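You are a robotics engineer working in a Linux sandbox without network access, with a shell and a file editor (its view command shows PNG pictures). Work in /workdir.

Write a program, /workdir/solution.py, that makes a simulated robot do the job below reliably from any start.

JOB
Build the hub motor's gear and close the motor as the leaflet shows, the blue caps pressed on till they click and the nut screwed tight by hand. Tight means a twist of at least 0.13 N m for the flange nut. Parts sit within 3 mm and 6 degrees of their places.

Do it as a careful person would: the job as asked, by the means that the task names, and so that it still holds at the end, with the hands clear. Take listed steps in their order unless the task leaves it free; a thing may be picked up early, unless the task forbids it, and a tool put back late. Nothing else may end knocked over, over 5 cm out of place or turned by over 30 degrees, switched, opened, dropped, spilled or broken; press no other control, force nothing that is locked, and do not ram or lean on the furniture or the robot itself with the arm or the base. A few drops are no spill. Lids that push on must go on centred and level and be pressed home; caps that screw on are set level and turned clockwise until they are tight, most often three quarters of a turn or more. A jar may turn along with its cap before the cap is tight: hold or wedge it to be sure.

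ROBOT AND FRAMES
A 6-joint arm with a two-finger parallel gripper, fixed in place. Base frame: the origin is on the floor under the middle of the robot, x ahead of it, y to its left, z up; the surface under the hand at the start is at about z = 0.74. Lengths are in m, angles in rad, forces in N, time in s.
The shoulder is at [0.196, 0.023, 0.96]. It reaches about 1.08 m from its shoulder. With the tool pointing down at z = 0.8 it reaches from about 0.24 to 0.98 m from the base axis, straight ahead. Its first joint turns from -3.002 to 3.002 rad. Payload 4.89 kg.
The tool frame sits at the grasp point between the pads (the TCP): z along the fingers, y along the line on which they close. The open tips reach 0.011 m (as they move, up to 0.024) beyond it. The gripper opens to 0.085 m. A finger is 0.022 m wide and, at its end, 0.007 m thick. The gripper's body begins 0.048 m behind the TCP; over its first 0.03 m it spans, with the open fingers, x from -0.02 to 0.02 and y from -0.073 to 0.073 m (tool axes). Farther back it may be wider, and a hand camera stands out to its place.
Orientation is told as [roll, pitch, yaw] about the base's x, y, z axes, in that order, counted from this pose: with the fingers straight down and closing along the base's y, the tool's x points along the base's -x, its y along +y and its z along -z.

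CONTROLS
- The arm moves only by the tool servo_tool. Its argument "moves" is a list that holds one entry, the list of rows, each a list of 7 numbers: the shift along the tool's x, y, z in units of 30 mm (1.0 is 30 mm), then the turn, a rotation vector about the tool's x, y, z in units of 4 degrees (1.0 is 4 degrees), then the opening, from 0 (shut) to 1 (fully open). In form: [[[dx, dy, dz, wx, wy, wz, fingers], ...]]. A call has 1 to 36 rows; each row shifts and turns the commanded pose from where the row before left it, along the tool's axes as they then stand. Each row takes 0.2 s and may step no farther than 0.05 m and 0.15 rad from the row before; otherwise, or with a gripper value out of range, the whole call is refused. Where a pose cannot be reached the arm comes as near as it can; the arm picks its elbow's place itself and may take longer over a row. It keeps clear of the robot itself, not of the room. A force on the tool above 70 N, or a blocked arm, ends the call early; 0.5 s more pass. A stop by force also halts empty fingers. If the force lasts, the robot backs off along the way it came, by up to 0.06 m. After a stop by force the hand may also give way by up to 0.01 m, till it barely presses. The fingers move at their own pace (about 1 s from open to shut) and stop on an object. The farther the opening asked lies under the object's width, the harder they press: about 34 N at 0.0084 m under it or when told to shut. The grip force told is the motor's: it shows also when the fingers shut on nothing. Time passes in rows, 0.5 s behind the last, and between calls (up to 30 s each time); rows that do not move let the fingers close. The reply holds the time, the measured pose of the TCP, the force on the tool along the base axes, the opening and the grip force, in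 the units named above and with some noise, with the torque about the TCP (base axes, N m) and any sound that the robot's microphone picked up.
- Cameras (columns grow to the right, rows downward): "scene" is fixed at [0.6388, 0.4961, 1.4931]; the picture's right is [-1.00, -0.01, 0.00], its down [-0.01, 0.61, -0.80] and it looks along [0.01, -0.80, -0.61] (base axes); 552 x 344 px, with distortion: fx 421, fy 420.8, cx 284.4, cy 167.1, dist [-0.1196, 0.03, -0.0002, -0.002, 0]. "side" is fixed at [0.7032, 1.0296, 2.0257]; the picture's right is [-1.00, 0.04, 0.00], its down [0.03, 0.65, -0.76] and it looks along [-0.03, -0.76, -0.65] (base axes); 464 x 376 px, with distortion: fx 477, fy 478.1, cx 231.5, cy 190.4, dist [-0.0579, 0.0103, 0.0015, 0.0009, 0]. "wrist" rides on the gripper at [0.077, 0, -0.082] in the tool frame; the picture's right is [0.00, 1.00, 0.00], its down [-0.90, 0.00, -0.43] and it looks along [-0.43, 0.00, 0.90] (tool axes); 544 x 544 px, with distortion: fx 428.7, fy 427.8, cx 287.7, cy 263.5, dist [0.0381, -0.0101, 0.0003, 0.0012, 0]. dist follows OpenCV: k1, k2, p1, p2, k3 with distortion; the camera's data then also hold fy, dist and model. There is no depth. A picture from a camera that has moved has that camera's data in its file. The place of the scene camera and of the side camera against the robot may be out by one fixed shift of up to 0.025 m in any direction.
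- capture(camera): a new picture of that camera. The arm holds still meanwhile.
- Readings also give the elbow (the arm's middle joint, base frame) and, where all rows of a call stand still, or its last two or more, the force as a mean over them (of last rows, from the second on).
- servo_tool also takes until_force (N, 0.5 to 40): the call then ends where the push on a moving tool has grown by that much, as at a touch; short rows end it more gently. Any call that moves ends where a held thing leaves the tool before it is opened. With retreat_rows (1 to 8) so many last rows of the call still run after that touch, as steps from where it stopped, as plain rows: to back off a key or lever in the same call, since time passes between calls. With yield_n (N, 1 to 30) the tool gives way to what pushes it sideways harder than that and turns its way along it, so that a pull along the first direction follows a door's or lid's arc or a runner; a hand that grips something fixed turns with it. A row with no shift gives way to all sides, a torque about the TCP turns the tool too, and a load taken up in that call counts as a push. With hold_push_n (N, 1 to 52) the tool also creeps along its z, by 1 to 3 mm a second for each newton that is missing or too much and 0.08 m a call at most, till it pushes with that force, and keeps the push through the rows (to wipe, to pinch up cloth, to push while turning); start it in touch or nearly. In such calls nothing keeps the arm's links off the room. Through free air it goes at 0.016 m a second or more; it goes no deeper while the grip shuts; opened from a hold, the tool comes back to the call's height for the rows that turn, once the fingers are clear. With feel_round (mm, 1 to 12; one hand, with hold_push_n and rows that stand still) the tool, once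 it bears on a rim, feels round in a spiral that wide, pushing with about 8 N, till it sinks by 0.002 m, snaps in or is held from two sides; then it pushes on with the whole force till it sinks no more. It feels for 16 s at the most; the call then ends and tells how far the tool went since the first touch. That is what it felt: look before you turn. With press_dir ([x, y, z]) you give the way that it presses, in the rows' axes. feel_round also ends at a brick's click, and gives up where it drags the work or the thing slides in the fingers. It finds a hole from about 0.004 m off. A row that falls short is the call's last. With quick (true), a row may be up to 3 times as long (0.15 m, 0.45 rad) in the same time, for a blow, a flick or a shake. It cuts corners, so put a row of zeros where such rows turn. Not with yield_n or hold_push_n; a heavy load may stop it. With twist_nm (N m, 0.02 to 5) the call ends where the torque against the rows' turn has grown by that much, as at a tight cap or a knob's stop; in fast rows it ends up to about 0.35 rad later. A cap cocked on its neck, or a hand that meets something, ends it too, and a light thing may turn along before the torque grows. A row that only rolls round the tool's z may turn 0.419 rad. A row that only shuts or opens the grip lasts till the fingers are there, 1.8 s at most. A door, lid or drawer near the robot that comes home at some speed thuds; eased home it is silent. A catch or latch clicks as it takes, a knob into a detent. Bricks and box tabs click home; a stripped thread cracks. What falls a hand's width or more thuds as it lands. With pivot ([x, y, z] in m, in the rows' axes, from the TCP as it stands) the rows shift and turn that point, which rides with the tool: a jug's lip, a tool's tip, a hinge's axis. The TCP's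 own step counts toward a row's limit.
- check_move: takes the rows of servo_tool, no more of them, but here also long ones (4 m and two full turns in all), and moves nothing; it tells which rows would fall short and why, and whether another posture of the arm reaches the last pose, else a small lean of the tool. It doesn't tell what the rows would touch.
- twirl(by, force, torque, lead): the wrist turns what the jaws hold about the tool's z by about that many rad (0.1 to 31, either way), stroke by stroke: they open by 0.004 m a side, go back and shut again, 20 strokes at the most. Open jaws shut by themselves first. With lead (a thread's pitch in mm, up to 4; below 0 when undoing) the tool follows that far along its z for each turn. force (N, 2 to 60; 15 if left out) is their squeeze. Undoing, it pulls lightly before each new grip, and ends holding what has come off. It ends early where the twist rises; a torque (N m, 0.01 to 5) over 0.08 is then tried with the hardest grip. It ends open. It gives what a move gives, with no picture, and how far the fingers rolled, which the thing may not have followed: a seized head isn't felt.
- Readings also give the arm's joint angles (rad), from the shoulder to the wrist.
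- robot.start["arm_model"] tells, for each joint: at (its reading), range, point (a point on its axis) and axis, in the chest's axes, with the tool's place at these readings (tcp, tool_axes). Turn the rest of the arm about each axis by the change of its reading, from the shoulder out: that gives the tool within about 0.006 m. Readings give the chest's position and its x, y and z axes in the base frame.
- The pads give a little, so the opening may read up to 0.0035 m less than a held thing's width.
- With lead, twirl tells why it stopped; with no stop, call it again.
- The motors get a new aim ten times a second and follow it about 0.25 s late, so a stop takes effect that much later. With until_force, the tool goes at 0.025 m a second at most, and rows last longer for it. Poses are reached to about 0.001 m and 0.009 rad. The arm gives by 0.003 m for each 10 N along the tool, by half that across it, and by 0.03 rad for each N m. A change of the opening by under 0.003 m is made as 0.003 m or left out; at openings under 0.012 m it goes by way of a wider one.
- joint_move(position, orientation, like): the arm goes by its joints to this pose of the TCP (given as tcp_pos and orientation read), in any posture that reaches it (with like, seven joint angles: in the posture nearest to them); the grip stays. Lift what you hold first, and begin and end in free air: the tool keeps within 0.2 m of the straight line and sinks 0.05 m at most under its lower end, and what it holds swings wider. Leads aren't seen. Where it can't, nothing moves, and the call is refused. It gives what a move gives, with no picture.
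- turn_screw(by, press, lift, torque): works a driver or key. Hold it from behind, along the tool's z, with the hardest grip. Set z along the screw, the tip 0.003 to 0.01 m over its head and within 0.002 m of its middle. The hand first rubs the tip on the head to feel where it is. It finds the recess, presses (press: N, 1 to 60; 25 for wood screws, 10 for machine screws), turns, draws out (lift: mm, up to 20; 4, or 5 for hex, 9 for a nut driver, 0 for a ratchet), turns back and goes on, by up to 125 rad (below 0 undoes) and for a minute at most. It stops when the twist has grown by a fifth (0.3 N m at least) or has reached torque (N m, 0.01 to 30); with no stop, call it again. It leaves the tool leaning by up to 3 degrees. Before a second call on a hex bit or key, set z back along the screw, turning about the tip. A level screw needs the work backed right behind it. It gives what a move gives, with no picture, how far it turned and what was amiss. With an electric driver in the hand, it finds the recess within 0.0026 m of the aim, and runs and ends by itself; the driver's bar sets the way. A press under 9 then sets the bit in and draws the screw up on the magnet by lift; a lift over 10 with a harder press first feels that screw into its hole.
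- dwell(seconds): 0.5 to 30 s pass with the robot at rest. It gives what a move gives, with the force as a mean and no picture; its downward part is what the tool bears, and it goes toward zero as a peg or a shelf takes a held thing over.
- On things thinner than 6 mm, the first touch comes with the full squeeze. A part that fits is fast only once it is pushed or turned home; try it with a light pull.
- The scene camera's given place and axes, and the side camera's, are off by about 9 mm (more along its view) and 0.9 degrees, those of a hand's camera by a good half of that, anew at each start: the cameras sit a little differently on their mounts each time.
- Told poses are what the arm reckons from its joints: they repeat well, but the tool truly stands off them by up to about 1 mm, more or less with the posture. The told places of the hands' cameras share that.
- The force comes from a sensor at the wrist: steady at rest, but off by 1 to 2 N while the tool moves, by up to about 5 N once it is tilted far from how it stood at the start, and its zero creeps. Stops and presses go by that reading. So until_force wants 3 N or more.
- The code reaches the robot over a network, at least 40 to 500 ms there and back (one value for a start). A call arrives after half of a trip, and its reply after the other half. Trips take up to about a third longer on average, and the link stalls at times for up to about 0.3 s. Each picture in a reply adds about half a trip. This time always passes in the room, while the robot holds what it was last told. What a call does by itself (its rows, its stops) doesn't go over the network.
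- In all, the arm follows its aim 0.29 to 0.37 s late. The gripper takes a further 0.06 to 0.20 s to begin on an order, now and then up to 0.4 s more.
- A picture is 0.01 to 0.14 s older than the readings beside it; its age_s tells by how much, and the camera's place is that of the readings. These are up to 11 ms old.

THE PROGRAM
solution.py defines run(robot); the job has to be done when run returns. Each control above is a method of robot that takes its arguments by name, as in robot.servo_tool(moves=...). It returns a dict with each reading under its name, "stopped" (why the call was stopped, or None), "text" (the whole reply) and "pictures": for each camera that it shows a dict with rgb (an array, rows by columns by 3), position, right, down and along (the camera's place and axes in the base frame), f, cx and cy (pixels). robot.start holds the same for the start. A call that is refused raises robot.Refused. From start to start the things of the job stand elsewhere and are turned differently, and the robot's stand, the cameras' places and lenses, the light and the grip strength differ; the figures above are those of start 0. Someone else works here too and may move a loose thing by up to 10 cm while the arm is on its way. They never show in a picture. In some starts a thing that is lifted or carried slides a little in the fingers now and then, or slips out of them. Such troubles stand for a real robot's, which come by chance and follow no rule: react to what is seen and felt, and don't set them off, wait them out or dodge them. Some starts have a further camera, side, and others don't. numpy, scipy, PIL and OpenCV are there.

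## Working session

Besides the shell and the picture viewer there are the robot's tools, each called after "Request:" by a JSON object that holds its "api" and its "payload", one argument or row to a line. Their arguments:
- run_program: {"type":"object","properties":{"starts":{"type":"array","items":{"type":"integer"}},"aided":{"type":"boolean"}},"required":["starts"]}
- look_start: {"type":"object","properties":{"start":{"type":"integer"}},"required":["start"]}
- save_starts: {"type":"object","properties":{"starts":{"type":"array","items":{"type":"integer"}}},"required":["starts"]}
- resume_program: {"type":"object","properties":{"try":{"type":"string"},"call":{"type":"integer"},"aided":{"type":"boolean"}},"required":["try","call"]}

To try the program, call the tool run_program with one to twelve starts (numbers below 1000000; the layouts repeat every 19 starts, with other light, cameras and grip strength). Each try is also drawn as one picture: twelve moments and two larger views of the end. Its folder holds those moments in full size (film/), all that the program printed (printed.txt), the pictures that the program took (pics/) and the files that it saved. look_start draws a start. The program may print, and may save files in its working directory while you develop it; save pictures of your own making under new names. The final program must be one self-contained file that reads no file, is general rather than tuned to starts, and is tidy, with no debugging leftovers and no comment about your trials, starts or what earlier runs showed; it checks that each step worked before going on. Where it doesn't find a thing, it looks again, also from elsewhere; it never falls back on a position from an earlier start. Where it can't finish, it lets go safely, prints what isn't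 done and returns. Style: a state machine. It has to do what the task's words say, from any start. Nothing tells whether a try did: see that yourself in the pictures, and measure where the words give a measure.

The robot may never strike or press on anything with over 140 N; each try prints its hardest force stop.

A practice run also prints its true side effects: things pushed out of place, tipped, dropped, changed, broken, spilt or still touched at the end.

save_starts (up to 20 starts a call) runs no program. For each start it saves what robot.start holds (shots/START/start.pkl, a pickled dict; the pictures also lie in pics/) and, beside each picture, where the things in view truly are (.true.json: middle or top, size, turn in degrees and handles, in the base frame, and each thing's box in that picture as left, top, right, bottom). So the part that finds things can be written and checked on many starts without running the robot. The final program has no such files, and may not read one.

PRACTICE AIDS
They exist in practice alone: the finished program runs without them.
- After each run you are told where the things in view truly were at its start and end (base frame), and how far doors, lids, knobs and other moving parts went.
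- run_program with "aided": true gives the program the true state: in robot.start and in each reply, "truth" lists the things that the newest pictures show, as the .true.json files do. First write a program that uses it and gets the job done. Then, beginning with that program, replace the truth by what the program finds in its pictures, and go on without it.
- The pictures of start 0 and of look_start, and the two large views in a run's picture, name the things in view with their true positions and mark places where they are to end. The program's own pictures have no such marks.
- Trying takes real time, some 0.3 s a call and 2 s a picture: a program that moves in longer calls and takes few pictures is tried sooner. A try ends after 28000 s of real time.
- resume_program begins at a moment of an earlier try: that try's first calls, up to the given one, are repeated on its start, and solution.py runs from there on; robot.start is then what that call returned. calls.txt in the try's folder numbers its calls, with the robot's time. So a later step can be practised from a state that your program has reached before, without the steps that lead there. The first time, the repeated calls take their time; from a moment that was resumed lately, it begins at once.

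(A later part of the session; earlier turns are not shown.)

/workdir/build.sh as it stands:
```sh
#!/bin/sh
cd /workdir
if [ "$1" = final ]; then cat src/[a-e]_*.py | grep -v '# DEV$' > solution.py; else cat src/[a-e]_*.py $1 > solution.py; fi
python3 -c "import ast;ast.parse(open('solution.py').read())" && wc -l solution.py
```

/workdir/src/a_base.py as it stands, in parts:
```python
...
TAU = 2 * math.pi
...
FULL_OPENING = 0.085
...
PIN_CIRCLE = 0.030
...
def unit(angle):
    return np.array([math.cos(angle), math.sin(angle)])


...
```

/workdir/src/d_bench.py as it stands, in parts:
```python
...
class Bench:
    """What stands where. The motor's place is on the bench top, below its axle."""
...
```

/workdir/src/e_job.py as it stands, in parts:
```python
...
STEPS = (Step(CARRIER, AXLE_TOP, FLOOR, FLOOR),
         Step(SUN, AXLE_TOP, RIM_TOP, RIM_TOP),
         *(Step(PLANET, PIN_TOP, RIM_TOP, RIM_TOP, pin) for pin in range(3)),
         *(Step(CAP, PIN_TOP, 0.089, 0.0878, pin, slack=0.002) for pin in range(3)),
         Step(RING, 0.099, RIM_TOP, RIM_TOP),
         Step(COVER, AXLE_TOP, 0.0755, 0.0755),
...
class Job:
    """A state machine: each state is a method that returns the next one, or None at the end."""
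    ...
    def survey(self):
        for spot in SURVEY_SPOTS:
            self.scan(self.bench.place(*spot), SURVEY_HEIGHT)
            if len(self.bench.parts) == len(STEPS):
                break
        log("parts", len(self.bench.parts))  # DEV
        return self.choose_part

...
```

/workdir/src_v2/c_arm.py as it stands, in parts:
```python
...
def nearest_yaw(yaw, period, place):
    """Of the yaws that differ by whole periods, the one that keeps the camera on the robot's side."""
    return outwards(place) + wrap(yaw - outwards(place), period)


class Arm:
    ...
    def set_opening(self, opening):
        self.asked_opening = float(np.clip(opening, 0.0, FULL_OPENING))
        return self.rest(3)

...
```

```bash
cd /workdir && cat > dev_res.py <<'E'


def run(robot):
    job = Job(robot)
    motor, mount, turns, leaflet, done = SETUP
    notch, side = np.radians(turns)
    job.arm.mount = np.array(mount)
    job.bench = Bench(np.array(motor), nearest_yaw(side, TAU / 4, np.array(motor)), notch, tuple(map(np.array, leaflet)))
    job.pins = [job.bench.motor[:2] + PIN_CIRCLE * unit(notch + 0.005 + k * TAU / 3) for k in range(3)]
    job.done, job.missed = done, STEPS[done].kind
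    job.arm.set_opening(FULL_OPENING)
    job.survey()
    job.find_motor = job.begin_search
    nxt = job.next_step
    job.next_step = lambda: nxt() if job.done < 7 else None
    job.run()


E
cp dev_res.py dev_r1.py; echo "SETUP = ([0.6509,-0.2957,0.7396],[-0.0047,-0.0029,-0.01,-0.001,-0.0095,0.0017],[-44.7,-44.7],([1.03399,-0.27512],[0.72165,-0.55694]),5)" >> dev_r1.py
cp dev_res.py dev_r2.py; echo "SETUP = ([0.6867,-0.1905,0.7396],[-0.0046,0.0003,0.0053,-0.0045,0.0008,-0.0016],[-44.8,-44.8],([0.99780,-0.17547],[0.72010,-0.49163]),7)" >> dev_r2.py
./build.sh dev_r1.py; sed -n 95,108p runs/025_start22/log.txt | cut -c1-110;  awk '$2>1020 && $2<1075' runs/025_start22/calls.txt | grep capture
```

```text
1582 solution.py
!! pin cap 2: it had tipped over and was turned at 915.7 set_down (0.258, np.float64(0.071)) [0.779 0.051 0.81
  search 2 [([0.774, 0.042], 0.91), ([0.695, -0.106], 0.54)]
  examine 3 (array([0.773, 0.042, 0.745]), 0.0, np.float64(-0.7), np.float64(0.89))
pin cap 2 hover [ 0.1 -0.1  0. ] 0.91 room 0.091 True 0.0 0.0
  grip [-0.4 -0.  27.7] [ 0.6  0.2 -0. ] 0.82 0.0148
  above [-0.1  1.   0. ] 0.57 -0.0 0.0148
  entry [-1.08  0.49] short [-1.1  0.3  3.3] [0.8, 0.4, -0.9] felt False stopped  short [-1.54 -0.69 -0.58] [0
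  touch 1.0 press True -0.8 [-8.4, 4.8, 37.9]
  seated [-0.21 -0.21] 0.89 0.783
  examine 3 (array([ 0.697, -0.104,  0.745]), 0.0, np.float64(1.92), np.float64(0.37))
  search 1 [([0.7, -0.103], 0.55)]
  examine 3 (array([ 0.686, -0.088,  0.745]), 3.14, np.float64(-2.62), np.float64(0.42))
!! pin cap 3: the hand didn't get down to it at 1076.2 take (0.114, np.float64(0.037)) [ 0.686 -0.077  0.776]
  search 1 [([0.7, -0.102], 0.5)]
530 1028.6 s capture
532 1031.9 s capture
536 1041.5 s capture
539 1046.7 s capture
542 1053.1 s capture
545 1062.5 s capture
547 1065.8 s capture
```

Request:
{"api": "resume_program", "payload": {
  "try": "026_start29",
  "call": 294,
  "aided": true
}}

```text
start 29: the program ran to its end; ended at 1172 s after 250 calls; force stops 0; side effects: none; picture: runs/027_start29/film.png
truly, at the start (base frame, m): planet carrier middle [0.863, -0.306, 0.754], turned 127.0 degrees; sun gear middle [0.593, -0.207, 0.751], turned -99.0 degrees; planet gear middle [0.793, -0.119, 0.746], turned -152.0 degrees; planet gear middle [0.824, 0.052, 0.746], turned -30.0 degrees; planet gear middle [0.978, -0.149, 0.746], turned -128.0 degrees; ring gear middle [0.56, -0.473, 0.746], turned -150.0 degrees; motor cover middle [0.339, -0.587, 0.763], turned 32.0 degrees; axle spacer middle [0.75, -0.347, 0.746], turned -75.0 degrees; pin cap middle [0.668, -0.151, 0.745], turned -118.0 degrees; pin cap middle [0.79, -0.042, 0.745], turned -96.0 degrees; pin cap middle [0.708, -0.083, 0.745], turned 106.0 degrees; flange nut middle [0.322, -0.355, 0.747], turned 43.0 degrees
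truly, at the end (base frame, m): planet carrier middle [0.642, -0.299, 0.82], turned 105.0 degrees; sun gear middle [0.65, -0.297, 0.826], turned -89.0 degrees; planet gear middle [0.671, -0.318, 0.821], turned 173.0 degrees; planet gear middle [0.622, -0.305, 0.821], turned -14.0 degrees; planet gear middle [0.658, -0.268, 0.821], turned 139.0 degrees; ring gear middle [0.56, -0.473, 0.746], turned -150.0 degrees; motor cover middle [0.339, -0.587, 0.763], turned 32.0 degrees; axle spacer middle [0.75, -0.347, 0.746], turned -75.0 degrees; pin cap middle [0.621, -0.305, 0.833], turned 15.0 degrees; pin cap middle [0.658, -0.268, 0.833], turned 159.0 degrees; pin cap middle [0.671, -0.318, 0.833], turned 69.0 degrees; flange nut middle [0.322, -0.355, 0.747], turned 43.0 degrees; hub motor leaflet middle [0.937, -0.488, 0.873], turned -139.0 degrees
pin cap 1: it had tipped over and was turned
pin cap 1: it had tipped over and was turned
pin cap 3: it had tipped over and was turned
pin cap 3: it had tipped over and was turned
```

```bash
cd /workdir && ./build.sh dev_r2.py && python3 chk.py; grep '!!\|examine\|put aside' runs/027_start29/log.txt | sed 's/np.float64//g; s/array//g' | cut -c1-170
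```

```text
1582 solution.py
undefined set()
unused ['run'] []
self.? set()
long [1571, 1582]
  examine 3 [(([ 0.672, -0.184,  0.747]), 1.57, (0.0), (0.76)), (([ 0.662, -0.18 ,  0.761]), 1.57, (-2.79), (0.29))]
  put aside [ 0.735 -0.154  0.74 ] 0.17 0.0 [0.8 0.  7.2]
!! pin cap 1: it had tipped over and was turned at 700.1 set_down (0.16, (0.077)) [ 0.727 -0.155  0.816]
  examine 3 [(([ 0.735, -0.153,  0.747]), 1.57, (-0.52), (0.76))]
  put aside [ 0.735 -0.154  0.74 ] -1.79 0.0 [0.2 0.  7.5]
!! pin cap 1: it had tipped over and was turned at 758.3 set_down (0.166, (0.077)) [ 0.735 -0.153  0.817]
  examine 3 [(([ 0.72 , -0.151,  0.747]), 1.57, (-2.79), (0.04))]
  examine 3 [(([ 0.708, -0.082,  0.745]), 0.0, (-2.97), (0.88))]
  examine 3 [(([ 0.79 , -0.041,  0.745]), 0.0, (2.27), (0.88))]
  examine 3 [(([ 0.691, -0.185,  0.747]), 1.57, (2.62), (0.75))]
  put aside [ 0.735 -0.154  0.74 ] 0.43 0.3 [-0.  -0.1  7.4]
!! pin cap 3: it had tipped over and was turned at 1013.5 set_down (0.171, (0.078)) [ 0.742 -0.151  0.818]
  examine 3 [(([ 0.736, -0.153,  0.747]), 1.57, (-1.05), (0.78))]
  put aside [ 0.735 -0.154  0.74 ] 0.78 1.1 [-0.2  0.6  9.9]
!! pin cap 3: it had tipped over and was turned at 1078.2 set_down (0.181, (0.071)) [ 0.746 -0.142  0.81 ]
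  examine 3 [(([ 0.739, -0.15 ,  0.745]), 0.0, (-1.57), (0.88))]
```

Request:
{"api": "resume_program", "payload": {
  "try": "025_start22",
  "call": 530,
  "aided": true
}}

```text
start 22: the program ran to its end; ended at 1181 s after 83 calls; force stops 0; side effects: none; picture: runs/028_start22/film.png
truly, at the start (base frame, m): planet carrier middle [0.906, -0.046, 0.754], turned 62.0 degrees; sun gear middle [0.84, -0.119, 0.751], turned -11.0 degrees; planet gear middle [0.69, -0.048, 0.746], turned -132.0 degrees; planet gear middle [0.823, 0.111, 0.746], turned -101.0 degrees; planet gear middle [0.998, 0.093, 0.746], turned -147.0 degrees; ring gear middle [0.57, -0.286, 0.746], turned -120.0 degrees; motor cover middle [0.411, -0.476, 0.763], turned 42.0 degrees; axle spacer middle [0.623, 0.023, 0.746], turned 143.0 degrees; pin cap middle [0.654, 0.051, 0.745], turned 34.0 degrees; pin cap middle [0.803, 0.029, 0.745], turned -149.0 degrees; pin cap middle [0.761, 0.044, 0.745], turned -164.0 degrees; flange nut middle [0.585, -0.083, 0.747], turned 89.0 degrees
truly, at the end (base frame, m): planet carrier middle [0.688, -0.183, 0.82], turned -15.0 degrees; sun gear middle [0.686, -0.191, 0.826], turned -30.0 degrees; planet gear middle [0.708, -0.212, 0.821], turned -10.0 degrees; planet gear middle [0.658, -0.199, 0.821], turned -169.0 degrees; planet gear middle [0.694, -0.161, 0.821], turned 102.0 degrees; ring gear middle [0.57, -0.286, 0.746], turned -120.0 degrees; motor cover middle [0.411, -0.476, 0.763], turned 42.0 degrees; axle spacer middle [0.623, 0.023, 0.746], turned 143.0 degrees; pin cap middle [0.657, -0.198, 0.833], turned 112.0 degrees; pin cap middle [0.694, -0.162, 0.833], turned -60.0 degrees; pin cap middle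 [0.708, -0.212, 0.833], turned 151.0 degrees; flange nut middle [0.585, -0.083, 0.747], turned 89.0 degrees; hub motor leaflet middle [0.927, -0.394, 0.873], turned -132.0 degrees
```

```bash
cd /workdir && rm -rf src_v3 && cp -r src src_v3 && ./build.sh final && python3 chk.py; grep -n 'DEV\|log(\|open(\|truth' solution.py; python3 - <<'E'
import re
s=open('solution.py').read()
print('triple blanks', [s[:m.start()].count('\n') for m in re.finditer(r'\n\n\n\n',s)], 'trailing ws', [i+1 for i,l in enumerate(s.split('\n')) if l!=l.rstrip()])
E
grep -n -B4 -A6 '^class Setback' solution.py; grep -n -A10 'def move' solution.py; grep -n '#' solution.py | grep -v -- '------' | cut -c1-150; python3 -m pyflakes solution.py 2>/dev/null | head
```

```text
1535 solution.py
undefined set()
unused ['run'] []
self.? set()
long []
triple blanks [] trailing ws []
1003-NUT_TORQUE = 0.2
1004-MOST_SETBACKS = 12
1005-
1006-
1007:class Setback(Exception):
1008-    """A step did not go as planned; `retry` is the state to go on with, if not the usual recovery."""
1009-
1010-    def __init__(self, what, retry=None):
1011-        super().__init__(what)
1012-        self.retry = retry
1013-
737:    def move(self, goal, step=0.035, **options):
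738-        """A straight line that starts and ends gently; true if nothing stopped it."""
739-        start = self.pose
740-        count = max(np.linalg.norm(goal.position - start.position) / step,
741-                    math.hypot(goal.yaw - start.yaw, goal.pitch - start.pitch) / 0.125)
742-        pace = np.ones(max(1, math.ceil(count)))
743-        if len(pace) > 2:
744-            pace = np.r_[0.4, pace, 0.4]
745-        return self.send(self.rows_to(goal, pace / pace.sum()) + [self.row()] * 2, **options)
746-
747-    def lower(self, goal, force):
21:# The robot.
37:# The motor on its stand.
51:MOTOR_OUTLINE = ((0.077, RIM_TOP), (0.061, 0.104), (0.018, 0.122), (0.012, AXLE_TOP))   # radius, top
53:# The leaflet.
347:    face: float             # height of the face that shows best
349:    coloured: callable      # judges a function that gives the colour at a radius of that face
350:    clear: float            # the least score of a clear match
351:    width: float            # between the fingers
352:    tips: float             # height of the fingertips above the part's foot
353:    tones: callable = even_tones    # what its edges are looked for in
354:    period: float = 0.0     # the turn after which the outline repeats; 0 if it is round
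355:    holds: tuple = ((0.0, 0.0),)    # where the fingers may take it: ahead of its middle, to the left
356:    pitch: float = 0.0      # lean of the tool that keeps the hand off the axle
357:    body: tuple = ()        # of a part that may tip over: radius, bottom, top and number of flats of each section
358:    bores: tuple = ()       # ... radius and height of each mouth of its bore
359:    paint: callable = is_grey   # ... judges its colour
360:    tilts: tuple = (0.0,)   # ... the tilts at which it can come to rest and that differ
419:    place: np.ndarray       # the middle of the part's foot
420:    turn: float             # of a tipped part: the direction in which its top points
422:    tilt: float = 0.0       # from upright
673:        self.clicked = False        # since this was last cleared
799:    room: float             # between the hand and what stands near
800:    width: float            # between the fingers once they have closed
801:    plain: bool = True      # the part can go on the motor as it is held
802:    righting: bool = False  # leaning the tool will turn a tipped part towards upright
809:    across: float           # over the bench, away from the robot
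813:    ruled_out: list = field(default_factory=list)   # places where a close look showed no part
971:    entry: float            # height of the part's foot as it meets the axle, pin or gears
972:    rest: float             # ... where it comes to rest
973:    home: float             # ... once it is pressed or screwed home
975:    slack: float = 0.004    # how far above its rest it may be let go
990:# Turn from the bench's cross direction, pitch and camera distance.
993:# Depth and distance to the left, from the motor.
1018:    offset: np.ndarray      # from the TCP to the middle of its foot, in the tool's axes
1019:    turn: float             # its turn less the tool's yaw
1022:    shown: np.ndarray = None    # the offset that the camera showed when it was taken
1035:        self.sighted = None         # rough middle and turn of the motor's dots
1042:        self.ring_offset = None     # from the axle
1044:        self.missed = None          # the kind that was last searched for
1045:        self.looks = None           # what is left of this step's search
1046:        self.likely_turns = ALL_TURNS   # where the top of a tipped part may point
1372:            self.hold.offset = offset       # held by its wall, it may swing a little
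```

Request:
{"api": "run_program", "payload": {
  "starts": [89,90,91,92,93,94,95,96,97,98,99,100]
}}

```text
start 89: the program ran to its end; ended at 779 s after 351 calls; force stops 0; side effects: none; picture: runs/029_start89/film.png
truly, at the start (base frame, m): planet carrier middle [0.608, -0.122, 0.754], turned 100.0 degrees; sun gear middle [0.846, -0.165, 0.751], turned -23.0 degrees; planet gear middle [0.794, -0.101, 0.746], turned -5.0 degrees; planet gear middle [0.828, 0.051, 0.746], turned -7.0 degrees; planet gear middle [0.866, -0.048, 0.746], turned -152.0 degrees; ring gear middle [0.574, -0.39, 0.746], turned 140.0 degrees; motor cover middle [0.433, -0.539, 0.763], turned -150.0 degrees; axle spacer middle [0.524, -0.198, 0.746], turned 73.0 degrees; pin cap middle [0.687, -0.054, 0.745], turned 27.0 degrees; pin cap middle [0.736, -0.031, 0.745], turned 135.0 degrees; pin cap middle [0.778, 0.077, 0.745], turned -143.0 degrees; flange nut middle [0.445, -0.241, 0.747], turned -76.0 degrees
truly, at the end (base frame, m): planet carrier middle [0.678, -0.263, 0.82], turned 105.0 degrees; sun gear middle [0.686, -0.261, 0.826], turned -31.0 degrees; planet gear middle [0.708, -0.282, 0.821], turned -42.0 degrees; planet gear middle [0.657, -0.268, 0.821], turned 2.0 degrees; planet gear middle [0.694, -0.232, 0.821], turned 102.0 degrees; ring gear middle [0.686, -0.262, 0.822], turned 168.0 degrees; motor cover middle [0.686, -0.261, 0.838], turned -120.0 degrees; axle spacer middle [0.686, -0.262, 0.866], turned 73.0 degrees; pin cap middle [0.707, -0.282, 0.833], turned -11.0 degrees; pin cap middle [0.694, -0.232, 0.833], turned 29.0 degrees; pin cap middle [0.657, -0.269, 0.833], turned -136.0 degrees; flange nut middle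 [0.686, -0.261, 0.879], turned -55.0 degrees; hub motor leaflet middle [0.97, -0.443, 0.873], turned -119.0 degrees
The gear is built and the motor is closed.

start 90: the program ran to its end; ended at 954 s after 371 calls; force stops 0; side effects: none; picture: runs/029_start90/film.png
truly, at the start (base frame, m): planet carrier middle [0.794, 0.201, 0.754], turned -20.0 degrees; sun gear middle [0.569, 0.036, 0.751], turned 138.0 degrees; planet gear middle [0.77, -0.066, 0.746], turned -22.0 degrees; planet gear middle [0.745, 0.082, 0.746], turned 53.0 degrees; planet gear middle [0.905, 0.0, 0.746], turned 88.0 degrees; ring gear middle [0.459, -0.306, 0.746], turned -55.0 degrees; motor cover middle [0.282, -0.398, 0.763], turned 151.0 degrees; axle spacer middle [0.389, -0.151, 0.746], turned 53.0 degrees; pin cap middle [0.482, -0.073, 0.745], turned -98.0 degrees; pin cap middle [0.592, -0.004, 0.745], turned 160.0 degrees; pin cap middle [0.68, 0.049, 0.745], turned -59.0 degrees; flange nut middle [0.265, -0.174, 0.747], turned -71.0 degrees
truly, at the end (base frame, m): planet carrier middle [0.586, -0.161, 0.82], turned -135.0 degrees; sun gear middle [0.58, -0.155, 0.826], turned 122.0 degrees; planet gear middle [0.602, -0.177, 0.821], turned -60.0 degrees; planet gear middle [0.588, -0.127, 0.821], turned -60.0 degrees; planet gear middle [0.552, -0.163, 0.821], turned 102.0 degrees; ring gear middle [0.58, -0.156, 0.822], turned -29.0 degrees; motor cover middle [0.58, -0.155, 0.838], turned -165.0 degrees; axle spacer middle [0.58, -0.156, 0.866], turned 58.0 degrees; flange nut middle [0.58, -0.156, 0.879], turned -43.0 degrees; hub motor leaflet middle [0.786, -0.402, 0.873], turned -129.0 degrees
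The gear is built and the motor is closed.

start 91: the program ran to its end; ended at 966 s after 464 calls; force stops 0; side effects: none; picture: runs/029_start91/film.png
truly, at the start (base frame, m): planet carrier middle [0.792, -0.074, 0.754], turned 137.0 degrees; sun gear middle [0.636, -0.1, 0.751], turned -132.0 degrees; planet gear middle [0.7, 0.004, 0.746], turned -146.0 degrees; planet gear middle [0.653, 0.058, 0.746], turned -145.0 degrees; planet gear middle [0.802, 0.065, 0.746], turned -150.0 degrees; ring gear middle [0.509, -0.394, 0.746], turned -136.0 degrees; motor cover middle [0.339, -0.331, 0.763], turned 145.0 degrees; axle spacer middle [0.477, -0.264, 0.746], turned 29.0 degrees; pin cap middle [0.4, -0.076, 0.745], turned -79.0 degrees; pin cap middle [0.529, -0.05, 0.745], turned 32.0 degrees; pin cap middle [0.671, 0.154, 0.745], turned -176.0 degrees; flange nut middle [0.385, -0.138, 0.747], turned -97.0 degrees; hub motor leaflet middle [0.679, -0.502, 0.873], turned -130.0 degrees
truly, at the end (base frame, m): planet carrier middle [0.537, -0.193, 0.82], turned 105.0 degrees; sun gear middle [0.545, -0.191, 0.826], turned -49.0 degrees; planet gear middle [0.567, -0.212, 0.821], turned 170.0 degrees; planet gear middle [0.552, -0.162, 0.821], turned 102.0 degrees; planet gear middle [0.516, -0.199, 0.821], turned -141.0 degrees; ring gear middle [0.545, -0.191, 0.822], turned -171.0 degrees; motor cover middle [0.544, -0.19, 0.838], turned 177.0 degrees; axle spacer middle [0.545, -0.191, 0.866], turned -37.0 degrees; pin cap middle [0.553, -0.162, 0.833], turned -176.0 degrees; pin cap middle [0.566, -0.212, 0.833], turned 33.0 degrees; pin cap middle [0.516, -0.199, 0.833], turned -176.0 degrees; flange nut middle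 [0.545, -0.191, 0.879], turned -113.0 degrees; hub motor leaflet middle [0.679, -0.502, 0.873], turned -130.0 degrees
planet carrier: stopped on the way: stopped in row 6: the held thing left the tool; the commanded pose is now the measured one
planet carrier: stopped on the way: stopped in row 7: the held thing left the tool; the commanded pose is now the measured one
planet carrier: it isn't where it was seen
planet carrier: stopped on the way: stopped in row 7: the held thing left the tool; the commanded pose is now the measured one
pin cap 2: it slid in the fingers
flange nut: stopped on the way: stopped in row 6: the held thing left the tool; the commanded pose is now the measured one
The gear is built and the motor is closed.

start 92: the program ran to its end; ended at 1124 s after 514 calls; force stops 0; side effects: none; picture: runs/029_start92/film.png
truly, at the start (base frame, m): planet carrier middle [0.856, 0.049, 0.754], turned -48.0 degrees; sun gear middle [0.814, -0.25, 0.751], turned -89.0 degrees; planet gear middle [0.846, -0.106, 0.746], turned 113.0 degrees; planet gear middle [0.91, -0.069, 0.746], turned 154.0 degrees; planet gear middle [0.949, -0.145, 0.746], turned 72.0 degrees; ring gear middle [0.632, -0.556, 0.746], turned -103.0 degrees; motor cover middle [0.453, -0.477, 0.763], turned -57.0 degrees; axle spacer middle [0.711, -0.208, 0.746], turned 151.0 degrees; pin cap middle [0.698, -0.127, 0.745], turned -98.0 degrees; pin cap middle [0.811, -0.136, 0.745], turned -50.0 degrees; pin cap middle [0.83, -0.025, 0.745], turned -4.0 degrees; flange nut middle [0.513, -0.282, 0.747], turned 38.0 degrees
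truly, at the end (base frame, m): planet carrier middle [0.691, -0.338, 0.82], turned -135.0 degrees; sun gear middle [0.685, -0.332, 0.826], turned -104.0 degrees; planet gear middle [0.707, -0.354, 0.821], turned 75.0 degrees; planet gear middle [0.656, -0.339, 0.821], turned 177.0 degrees; planet gear middle [0.693, -0.303, 0.821], turned -25.0 degrees; ring gear middle [0.632, -0.556, 0.746], turned -103.0 degrees; motor cover middle [0.453, -0.477, 0.763], turned -57.0 degrees; axle spacer middle [0.711, -0.208, 0.746], turned 151.0 degrees; pin cap middle [0.706, -0.354, 0.833], turned -134.0 degrees; pin cap middle [0.573, -0.447, 0.745], turned 100.0 degrees; pin cap middle [0.83, -0.025, 0.745], turned -4.0 degrees; flange nut middle [0.513, -0.282, 0.747], turned 38.0 degrees; hub motor leaflet middle [0.916, -0.592, 0.873], turned -127.0 degrees
pin cap 1: stopped on the way: stopped in row 3: the held thing left the tool; the commanded pose is now the measured one
pin cap 1: it stuck 0.0093 m above its place
pin cap 1: it stuck 0.0036 m above its place
pin cap 1: it isn't where it was seen
pin cap 1: it stuck 0.0094 m above its place
pin cap 1: it stuck 0.0090 m above its place
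pin cap 1: it stuck 0.0092 m above its place
pin cap 1: it stuck 0.0089 m above its place
pin cap 1: it stuck 0.0095 m above its place
pin cap 1: it stuck 0.0092 m above its place
pin cap 1: it stuck 0.0091 m above its place
pin cap 1: it stuck 0.0097 m above its place
pin cap 1: it stuck 0.0091 m above its place
Not done: pin cap 1, pin cap 2, pin cap 3, ring gear, motor cover, axle spacer, flange nut

start 93: the program ran to its end; ended at 880 s after 405 calls; force stops 0; side effects: none; picture: runs/029_start93/film.png
truly, at the start (base frame, m): planet carrier middle [0.91, -0.126, 0.754], turned 161.0 degrees; sun gear middle [0.669, -0.014, 0.751], turned 136.0 degrees; planet gear middle [0.812, 0.072, 0.746], turned -115.0 degrees; planet gear middle [0.979, 0.114, 0.746], turned 8.0 degrees; planet gear middle [1.007, -0.035, 0.746], turned 60.0 degrees; ring gear middle [0.563, -0.441, 0.746], turned 43.0 degrees; motor cover middle [0.358, -0.358, 0.763], turned -76.0 degrees; axle spacer middle [0.538, -0.316, 0.746], turned -161.0 degrees; pin cap middle [0.727, -0.073, 0.745], turned 180.0 degrees; pin cap middle [0.775, -0.054, 0.745], turned 32.0 degrees; pin cap middle [0.761, 0.118, 0.745], turned -131.0 degrees; flange nut middle [0.568, -0.113, 0.747], turned 134.0 degrees
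truly, at the end (base frame, m): planet carrier middle [0.678, -0.194, 0.82], turned 105.0 degrees; sun gear middle [0.686, -0.191, 0.826], turned 119.0 degrees; planet gear middle [0.707, -0.212, 0.821], turned -167.0 degrees; planet gear middle [0.657, -0.199, 0.821], turned 14.0 degrees; planet gear middle [0.693, -0.162, 0.821], turned -44.0 degrees; ring gear middle [0.686, -0.191, 0.822], turned 10.0 degrees; motor cover middle [0.686, -0.191, 0.838], turned -41.0 degrees; axle spacer middle [0.686, -0.191, 0.866], turned -148.0 degrees; pin cap middle [0.707, -0.213, 0.833], turned -97.0 degrees; flange nut middle [0.686, -0.191, 0.879], turned 129.0 degrees; hub motor leaflet middle [0.88, -0.439, 0.873], turned -134.0 degrees
pin cap 3: it isn't where it was seen
The gear is built and the motor is closed.

start 94: the program ran to its end; ended at 931 s after 424 calls; force stops 0; side effects: none; picture: runs/029_start94/film.png
truly, at the start (base frame, m): planet carrier middle [0.769, -0.267, 0.754], turned -65.0 degrees; sun gear middle [0.635, -0.165, 0.751], turned 140.0 degrees; planet gear middle [0.651, 0.045, 0.746], turned -171.0 degrees; planet gear middle [0.774, 0.091, 0.746], turned 45.0 degrees; planet gear middle [0.926, -0.296, 0.746], turned -109.0 degrees; ring gear middle [0.531, -0.469, 0.746], turned 103.0 degrees; motor cover middle [0.337, -0.647, 0.763], turned -177.0 degrees; axle spacer middle [0.367, -0.371, 0.746], turned 44.0 degrees; pin cap middle [0.496, -0.093, 0.745], turned -59.0 degrees; pin cap middle [0.643, -0.04, 0.745], turned 104.0 degrees; pin cap middle [0.604, 0.011, 0.745], turned -98.0 degrees; flange nut middle [0.309, -0.297, 0.747], turned -26.0 degrees
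truly, at the end (base frame, m): planet carrier middle [0.582, -0.288, 0.82], turned -15.0 degrees; sun gear middle [0.58, -0.296, 0.826], turned 132.0 degrees; planet gear middle [0.587, -0.268, 0.821], turned 83.0 degrees; planet gear middle [0.551, -0.304, 0.821], turned 70.0 degrees; planet gear middle [0.601, -0.317, 0.821], turned -80.0 degrees; ring gear middle [0.58, -0.297, 0.822], turned 136.0 degrees; motor cover middle [0.58, -0.297, 0.838], turned -139.0 degrees; axle spacer middle [0.58, -0.297, 0.866], turned 67.0 degrees; pin cap middle [0.601, -0.317, 0.833], turned -89.0 degrees; pin cap middle [0.587, -0.267, 0.833], turned 8.0 degrees; pin cap middle [0.551, -0.304, 0.833], turned -83.0 degrees; flange nut middle [0.58, -0.297, 0.879], turned -2.0 degrees; hub motor leaflet middle [0.784, -0.528, 0.873], turned -136.0 degrees
planet carrier: the hand didn't get down to it
planet gear 1: stopped on the way: stopped in row 9: the held thing left the tool; the commanded pose is now the measured one
ring gear: it lies off centre
The gear is built and the motor is closed.

start 95: the program ran to its end; ended at 778 s after 395 calls; force stops 0; side effects: hm clip3 on the floor; picture: runs/029_start95/film.png
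truly, at the start (base frame, m): planet carrier middle [0.827, -0.263, 0.754], turned -133.0 degrees; sun gear middle [0.778, -0.195, 0.751], turned -133.0 degrees; planet gear middle [0.918, -0.158, 0.746], turned -8.0 degrees; planet gear middle [0.837, -0.106, 0.746], turned 93.0 degrees; planet gear middle [0.979, -0.183, 0.746], turned -134.0 degrees; ring gear middle [0.53, -0.396, 0.746], turned -105.0 degrees; motor cover middle [0.452, -0.586, 0.763], turned 96.0 degrees; axle spacer middle [0.536, -0.203, 0.746], turned -176.0 degrees; pin cap middle [0.74, -0.049, 0.745], turned 153.0 degrees; pin cap middle [0.625, -0.114, 0.745], turned -104.0 degrees; pin cap middle [0.756, -0.148, 0.745], turned 61.0 degrees; flange nut middle [0.583, -0.296, 0.747], turned -107.0 degrees
truly, at the end (base frame, m): planet carrier middle [0.692, -0.338, 0.82], turned -135.0 degrees; sun gear middle [0.686, -0.332, 0.826], turned -147.0 degrees; planet gear middle [0.694, -0.303, 0.821], turned -106.0 degrees; planet gear middle [0.708, -0.353, 0.821], turned 56.0 degrees; planet gear middle [0.658, -0.34, 0.821], turned -101.0 degrees; ring gear middle [0.53, -0.396, 0.746], turned -105.0 degrees; motor cover middle [0.452, -0.586, 0.763], turned 96.0 degrees; axle spacer middle [0.536, -0.203, 0.746], turned -176.0 degrees; pin cap middle [0.694, -0.303, 0.833], turned 56.0 degrees; pin cap middle [0.707, -0.353, 0.833], turned -119.0 degrees; pin cap middle [0.999, 0.015, 0.008], turned -140.0 degrees; flange nut middle [0.583, -0.296, 0.747], turned -107.0 degrees; hub motor leaflet middle [0.843, -0.514, 0.873], turned -138.0 degrees
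sun gear: the fingers closed to 0.0000 m
planet gear 3: stopped on the way: stopped in row 6: the held thing left the tool; the commanded pose is now the measured one
pin cap 1: stopped on the way: stopped in row 6: the held thing left the tool; the commanded pose is now the measured one
The pin cap wasn't found.
Not done: pin cap 3, ring gear, motor cover, axle spacer, flange nut

start 96: the program ran to its end; ended at 947 s after 435 calls; force stops 0; side effects: none; picture: runs/029_start96/film.png
truly, at the start (base frame, m): planet carrier middle [0.808, -0.214, 0.754], turned -35.0 degrees; sun gear middle [0.732, -0.276, 0.751], turned 104.0 degrees; planet gear middle [0.668, 0.061, 0.746], turned 153.0 degrees; planet gear middle [0.746, 0.066, 0.746], turned -34.0 degrees; planet gear middle [0.809, -0.03, 0.746], turned 118.0 degrees; ring gear middle [0.456, -0.419, 0.746], turned -21.0 degrees; motor cover middle [0.381, -0.643, 0.763], turned 6.0 degrees; axle spacer middle [0.369, -0.272, 0.746], turned 20.0 degrees; pin cap middle [0.591, -0.112, 0.745], turned -177.0 degrees; pin cap middle [0.571, -0.036, 0.745], turned 160.0 degrees; pin cap middle [0.771, 0.021, 0.745], turned -36.0 degrees; flange nut middle [0.486, -0.188, 0.747], turned 46.0 degrees
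truly, at the end (base frame, m): planet carrier middle [0.582, -0.289, 0.82], turned -15.0 degrees; sun gear middle [0.58, -0.296, 0.826], turned 103.0 degrees; planet gear middle [0.588, -0.268, 0.821], turned 41.0 degrees; planet gear middle [0.552, -0.304, 0.821], turned 5.0 degrees; planet gear middle [0.601, -0.317, 0.821], turned 87.0 degrees; ring gear middle [0.581, -0.297, 0.822], turned 9.0 degrees; motor cover middle [0.58, -0.297, 0.838], turned 36.0 degrees; axle spacer middle [0.58, -0.297, 0.866], turned 146.0 degrees; pin cap middle [0.602, -0.318, 0.833], turned 154.0 degrees; pin cap middle [0.588, -0.267, 0.833], turned 63.0 degrees; flange nut middle [0.58, -0.297, 0.879], turned 32.0 degrees; hub motor leaflet middle [0.829, -0.513, 0.873], turned -128.0 degrees
pin cap 3: it isn't where it was seen
pin cap 3: stopped on the way: stopped in row 4: the held thing left the tool; the commanded pose is now the measured one
ring gear: it lies off centre
axle spacer: stopped on the way: stopped in row 5: the held thing left the tool; the commanded pose is now the measured one
The gear is built and the motor is closed.

start 97: the program ran to its end; ended at 833 s after 392 calls; force stops 0; side effects: none; picture: runs/029_start97/film.png
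truly, at the start (base frame, m): planet carrier middle [0.646, -0.177, 0.754], turned -40.0 degrees; sun gear middle [0.552, -0.116, 0.751], turned -115.0 degrees; planet gear middle [0.531, -0.004, 0.746], turned 41.0 degrees; planet gear middle [0.766, 0.022, 0.746], turned -135.0 degrees; planet gear middle [0.77, -0.119, 0.746], turned -144.0 degrees; ring gear middle [0.442, -0.375, 0.746], turned -68.0 degrees; motor cover middle [0.292, -0.533, 0.763], turned 16.0 degrees; axle spacer middle [0.469, -0.184, 0.746], turned 149.0 degrees; pin cap middle [0.433, -0.125, 0.745], turned 32.0 degrees; pin cap middle [0.594, -0.02, 0.745], turned -129.0 degrees; pin cap middle [0.619, 0.019, 0.745], turned 43.0 degrees; flange nut middle [0.236, -0.337, 0.747], turned 58.0 degrees
truly, at the end (base frame, m): planet carrier middle [0.55, -0.267, 0.82], turned -135.0 degrees; sun gear middle [0.545, -0.262, 0.826], turned -69.0 degrees; planet gear middle [0.552, -0.233, 0.821], turned -65.0 degrees; planet gear middle [0.516, -0.269, 0.821], turned -120.0 degrees; planet gear middle [0.566, -0.283, 0.821], turned -180.0 degrees; ring gear middle [0.545, -0.261, 0.822], turned -32.0 degrees; motor cover middle [0.544, -0.261, 0.838], turned 71.0 degrees; axle spacer middle [0.545, -0.261, 0.866], turned 166.0 degrees; pin cap middle [0.566, -0.283, 0.833], turned 2.0 degrees; pin cap middle [0.552, -0.233, 0.833], turned 126.0 degrees; pin cap middle [0.516, -0.269, 0.833], turned 58.0 degrees; flange nut middle [0.545, -0.261, 0.879], turned 89.0 degrees; hub motor leaflet middle [0.694, -0.507, 0.873], turned -139.0 degrees
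motor cover: it slid in the fingers
motor cover: stopped on the way: stopped in row 7: the held thing left the tool; the commanded pose is now the measured one
The gear is built and the motor is closed.

start 98: the program ran to its end; ended at 904 s after 377 calls; force stops 0; side effects: none; picture: runs/029_start98/film.png
truly, at the start (base frame, m): planet carrier middle [0.906, -0.046, 0.754], turned 62.0 degrees; sun gear middle [0.84, -0.119, 0.751], turned -11.0 degrees; planet gear middle [0.69, -0.048, 0.746], turned -132.0 degrees; planet gear middle [0.823, 0.111, 0.746], turned -101.0 degrees; planet gear middle [0.998, 0.093, 0.746], turned -147.0 degrees; ring gear middle [0.57, -0.286, 0.746], turned -120.0 degrees; motor cover middle [0.411, -0.476, 0.763], turned 42.0 degrees; axle spacer middle [0.623, 0.023, 0.746], turned 143.0 degrees; pin cap middle [0.654, 0.051, 0.745], turned 34.0 degrees; pin cap middle [0.803, 0.029, 0.745], turned -149.0 degrees; pin cap middle [0.761, 0.044, 0.745], turned -164.0 degrees; flange nut middle [0.585, -0.083, 0.747], turned 89.0 degrees
truly, at the end (base frame, m): planet carrier middle [0.688, -0.184, 0.82], turned -15.0 degrees; sun gear middle [0.686, -0.191, 0.826], turned -20.0 degrees; planet gear middle [0.707, -0.212, 0.821], turned -109.0 degrees; planet gear middle [0.693, -0.162, 0.821], turned 145.0 degrees; planet gear middle [0.657, -0.199, 0.821], turned -139.0 degrees; ring gear middle [0.686, -0.191, 0.822], turned -101.0 degrees; motor cover middle [0.686, -0.191, 0.838], turned 77.0 degrees; axle spacer middle [0.686, -0.191, 0.866], turned 124.0 degrees; pin cap middle [0.707, -0.213, 0.833], turned -15.0 degrees; flange nut middle [0.686, -0.191, 0.879], turned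 74.0 degrees; hub motor leaflet middle [0.927, -0.394, 0.873], turned -132.0 degrees
The gear is built and the motor is closed.

start 99: the program ran to its end; ended at 855 s after 370 calls; force stops 0; side effects: none; picture: runs/029_start99/film.png
truly, at the start (base frame, m): planet carrier middle [0.901, -0.24, 0.754], turned -161.0 degrees; sun gear middle [0.783, -0.196, 0.751], turned -33.0 degrees; planet gear middle [0.696, -0.147, 0.746], turned 149.0 degrees; planet gear middle [0.831, 0.002, 0.746], turned -38.0 degrees; planet gear middle [1.015, -0.167, 0.746], turned -61.0 degrees; ring gear middle [0.604, -0.446, 0.746], turned 6.0 degrees; motor cover middle [0.509, -0.609, 0.763], turned 154.0 degrees; axle spacer middle [0.461, -0.298, 0.746], turned 58.0 degrees; pin cap middle [0.598, -0.138, 0.745], turned 10.0 degrees; pin cap middle [0.86, -0.035, 0.745], turned 169.0 degrees; pin cap middle [0.898, 0.033, 0.745], turned -51.0 degrees; flange nut middle [0.582, -0.305, 0.747], turned 118.0 degrees
truly, at the end (base frame, m): planet carrier middle [0.728, -0.303, 0.82], turned -135.0 degrees; sun gear middle [0.722, -0.297, 0.826], turned 63.0 degrees; planet gear middle [0.743, -0.318, 0.821], turned 128.0 degrees; planet gear middle [0.693, -0.305, 0.821], turned -13.0 degrees; planet gear middle [0.729, -0.268, 0.821], turned -158.0 degrees; ring gear middle [0.721, -0.297, 0.822], turned 35.0 degrees; motor cover middle [0.721, -0.297, 0.838], turned -177.0 degrees; axle spacer middle [0.721, -0.297, 0.866], turned 70.0 degrees; pin cap middle [0.743, -0.318, 0.833], turned -20.0 degrees; flange nut middle [0.721, -0.297, 0.879], turned 96.0 degrees; hub motor leaflet middle [0.952, -0.477, 0.873], turned -128.0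 degrees
The gear is built and the motor is closed.

start 100: the program ran to its end; ended at 691 s after 368 calls; force stops 0; side effects: hm clip3 on the floor; picture: runs/029_start100/film.png
truly, at the start (base frame, m): planet carrier middle [0.846, -0.201, 0.754], turned 101.0 degrees; sun gear middle [0.622, -0.106, 0.751], turned 161.0 degrees; planet gear middle [0.729, -0.143, 0.746], turned 154.0 degrees; planet gear middle [0.716, 0.036, 0.746], turned -77.0 degrees; planet gear middle [0.871, 0.052, 0.746], turned -52.0 degrees; ring gear middle [0.4, -0.333, 0.746], turned -38.0 degrees; motor cover middle [0.355, -0.526, 0.763], turned 136.0 degrees; axle spacer middle [0.483, -0.133, 0.746], turned -52.0 degrees; pin cap middle [0.545, -0.129, 0.745], turned 154.0 degrees; pin cap middle [0.556, 0.041, 0.745], turned -174.0 degrees; pin cap middle [0.744, 0.091, 0.745], turned 120.0 degrees; flange nut middle [0.238, -0.376, 0.747], turned -174.0 degrees; hub motor leaflet middle [0.711, -0.497, 0.873], turned -140.0 degrees
truly, at the end (base frame, m): planet carrier middle [0.573, -0.228, 0.82], turned 105.0 degrees; sun gear middle [0.58, -0.226, 0.826], turned -101.0 degrees; planet gear middle [0.602, -0.247, 0.821], turned 125.0 degrees; planet gear middle [0.588, -0.197, 0.821], turned 178.0 degrees; planet gear middle [0.552, -0.234, 0.821], turned -37.0 degrees; ring gear middle [0.4, -0.333, 0.746], turned -38.0 degrees; motor cover middle [0.355, -0.526, 0.763], turned 136.0 degrees; axle spacer middle [0.483, -0.133, 0.746], turned -52.0 degrees; pin cap middle [0.588, -0.197, 0.833], turned 56.0 degrees; pin cap middle [0.602, -0.248, 0.833], turned 134.0 degrees; pin cap middle [0.759, 0.13, 0.008], turned -143.0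 degrees; flange nut middle [0.238, -0.376, 0.747], turned -174.0 degrees; hub motor leaflet middle [0.711, -0.497, 0.873], turned -140.0 degrees
planet carrier: stopped on the way: stopped in row 6: the held thing left the tool; the commanded pose is now the measured one
pin cap 2: stopped on the way: stopped in row 18: the held thing left the tool; the commanded pose is now the measured one
pin cap 3: what was seen lies out of reach
The pin cap wasn't found.
Not done: pin cap 3, ring gear, motor cover, axle spacer, flange nut
```

```bash
cd /workdir && ls runs/029_start92 runs/029_start92/film | head -30; cat runs/029_start92/printed.txt | head -5; ls runs/029_start92/pics | wc -l; cat runs/029_start92/pics/060_wrist.json | cut -c1-600
```

```text
runs/029_start92:
calls.txt
film
film.png
pics
printed.txt
solution.py

runs/029_start92/film:
00_0s.png
01_42s.png
02_78s.png
03_117s.png
04_171s.png
05_243s.png
06_354s.png
07_497s.png
08_705s.png
09_832s.png
10_980s.png
11_1124s.png
pin cap 1: stopped on the way: stopped in row 3: the held thing left the tool; the commanded pose is now the measured one
pin cap 1: it stuck 0.0093 m above its place
pin cap 1: it stuck 0.0036 m above its place
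pin cap 1: it isn't where it was seen
pin cap 1: it stuck 0.0094 m above its place
168cat: runs/029_start92/pics/060_wrist.json: No such file or directory
```

View /workdir/runs/029_start92/film.png

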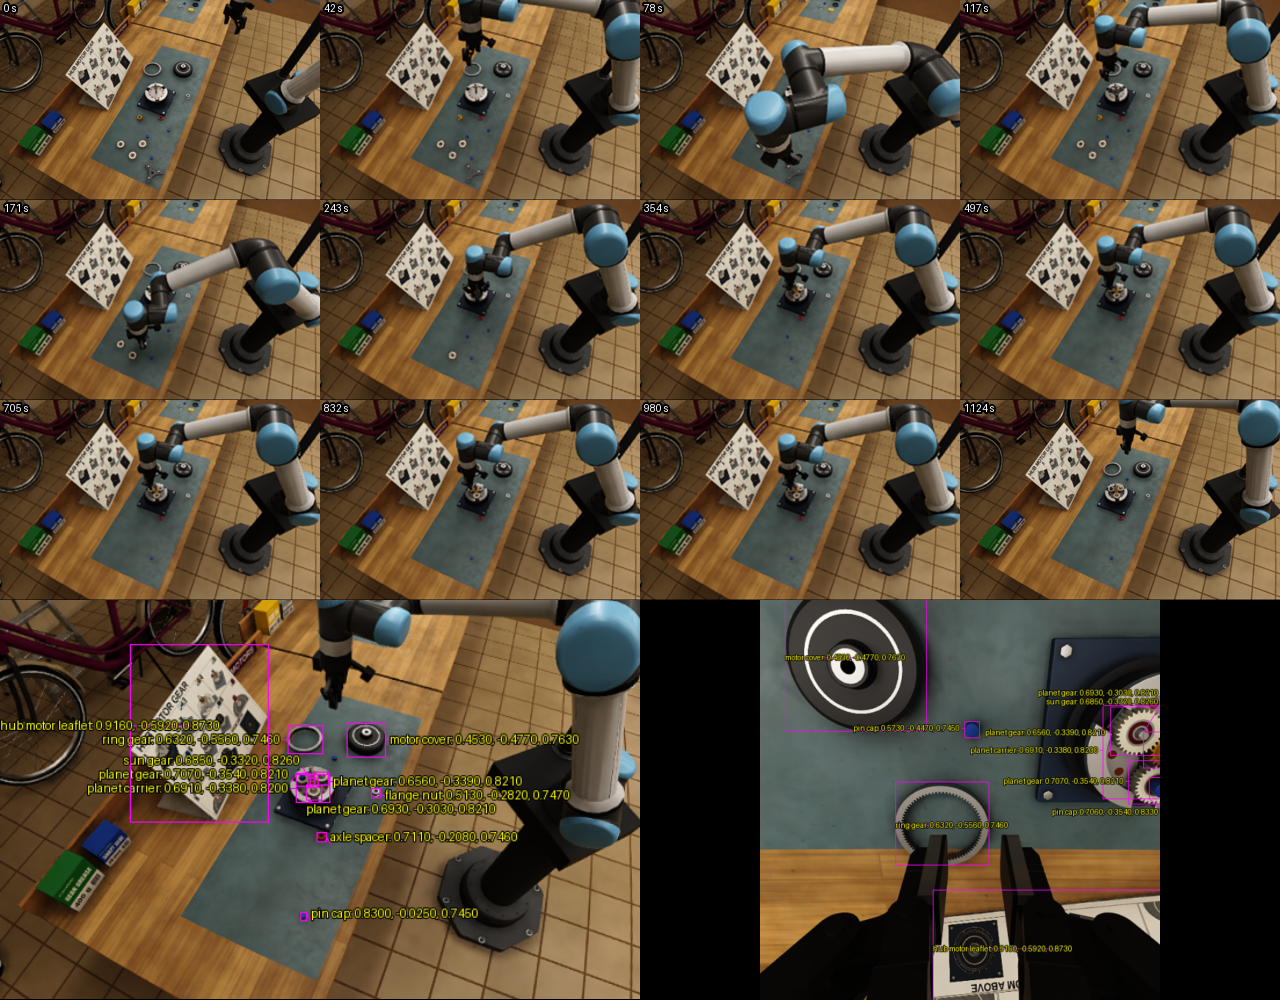

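```bash
cd /workdir && ls runs/029_start92/pics | head -8; python3 - <<'E'
import glob,json,re,numpy as np
for s in (92,):
    for f in sorted(glob.glob(f'runs/029_start{s}/pics/*_wrist.json'),key=lambda f:int(f.split('/')[-1].split('_')[0]))[30:55]:
        j=json.load(open(f)); j=j.get('camera',j)
        print(f.split('/')[-1][:4],np.round(j['position'],3),end=' | ')
E
echo; awk '$2>335 && $2<430' runs/029_start92/calls.txt | tr '\n' ';' | sed 's/ s servo_tool//g'
```

```text
000_scene.json
000_scene.png
000_side.json
000_side.png
000_wrist.json
000_wrist.png
005_wrist.json
005_wrist.png
148_ [ 0.872 -0.134  0.847] | 153_ [ 0.712 -0.227  1.017] | 166_ [ 0.662 -0.229  1.045] | 171_ [ 0.834 -0.057  0.9  ] | 177_ [ 0.832 -0.058  0.847] | 182_ [ 0.582 -0.359  1.019] | 196_ [ 0.578 -0.355  1.044] | 200_ [ 0.622 -0.115  0.9  ] | 206_ [ 0.624 -0.104  0.847] | 211_ [ 0.652 -0.299  1.018] | 230_ [ 0.631 -0.311  1.058] | 233_ [ 0.719 -0.118  0.912] | 235_ [ 0.826 -0.226  0.913] | 237_ [ 0.856 -0.053  0.913] | 242_ [ 0.733 -0.125  0.899] | 248_ [ 0.733 -0.125  0.847] | 253_ [ 0.652 -0.297  1.017] | 271_ [ 0.512 -0.398  0.9  ] | 278_ [ 0.512 -0.399  0.848] | 282_ [ 0.651 -0.298  1.019] | 300_ [ 0.724 -0.198  0.9  ] | 308_ [ 0.716 -0.194  1.057] | 311_ [ 0.696 -0.177  0.913] | 313_ [ 0.79  -0.295  0.912] | 315_ [ 0.838 -0.126  0.913] | 
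179 335.3;180 336.7;181 354.4;182 355.8;183 357.9;184 359.3;185 361.1;186 362.1;187 363.3;188 365.2;189 367.6;190 370.0;191 371.7;192 373.9;193 374.1 s capture;194 377.5;195 380.1;196 380.3 s capture;197 385.3;198 385.5 s capture;199 393.4;200 393.6 s capture;201 395.6 s check_move;202 400.4;203 401.9;204 402.0 s capture;205 403.5;206 404.9;207 407.6;208 409.2;209 411.2;210 411.4 s capture;211 413.7;212 416.1;213 419.1;214 419.3 s capture;215 423.6;216 425.0;217 426.4;218 427.7;
```

```bash
cd /workdir && python3 - <<'E'
import glob,cv2,numpy as np
ims=[]
for n in (171,177,182,196,200,206,211,230,233,253,282,300):
    im=cv2.resize(cv2.imread(f'runs/029_start92/pics/{n:03d}_wrist.png'),(300,300),interpolation=cv2.INTER_AREA)
    cv2.putText(im,str(n),(4,16),0,0.5,(0,255,255)); ims.append(im)
cv2.imwrite('v/a.png',np.vstack([np.hstack(ims[i:i+4]) for i in range(0,12,4)]))
E
awk '$1>=205 && $1<=255' runs/029_start92/calls.txt | tr '\n' ';' | sed 's/ s servo_tool//g'
```

```text
205 403.5;206 404.9;207 407.6;208 409.2;209 411.2;210 411.4 s capture;211 413.7;212 416.1;213 419.1;214 419.3 s capture;215 423.6;216 425.0;217 426.4;218 427.7;219 445.1;220 446.3;221 449.7;222 449.9 s check_move;223 452.5;224 454.9;225 457.7;226 459.4;227 461.8;228 461.9 s check_move;229 463.4;230 465.0;231 465.2 s capture;232 466.8;233 468.2;234 470.8;235 472.3;236 474.3;237 474.4 s capture;238 476.8;239 479.2;240 481.8;241 482.0 s capture;242 486.3;243 487.7;244 489.1;245 490.6;246 497.2;247 498.4;248 501.8;249 502.0 s check_move;250 504.6;251 507.3;252 510.5;253 512.3;254 514.8;255 514.9 s check_move;
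```

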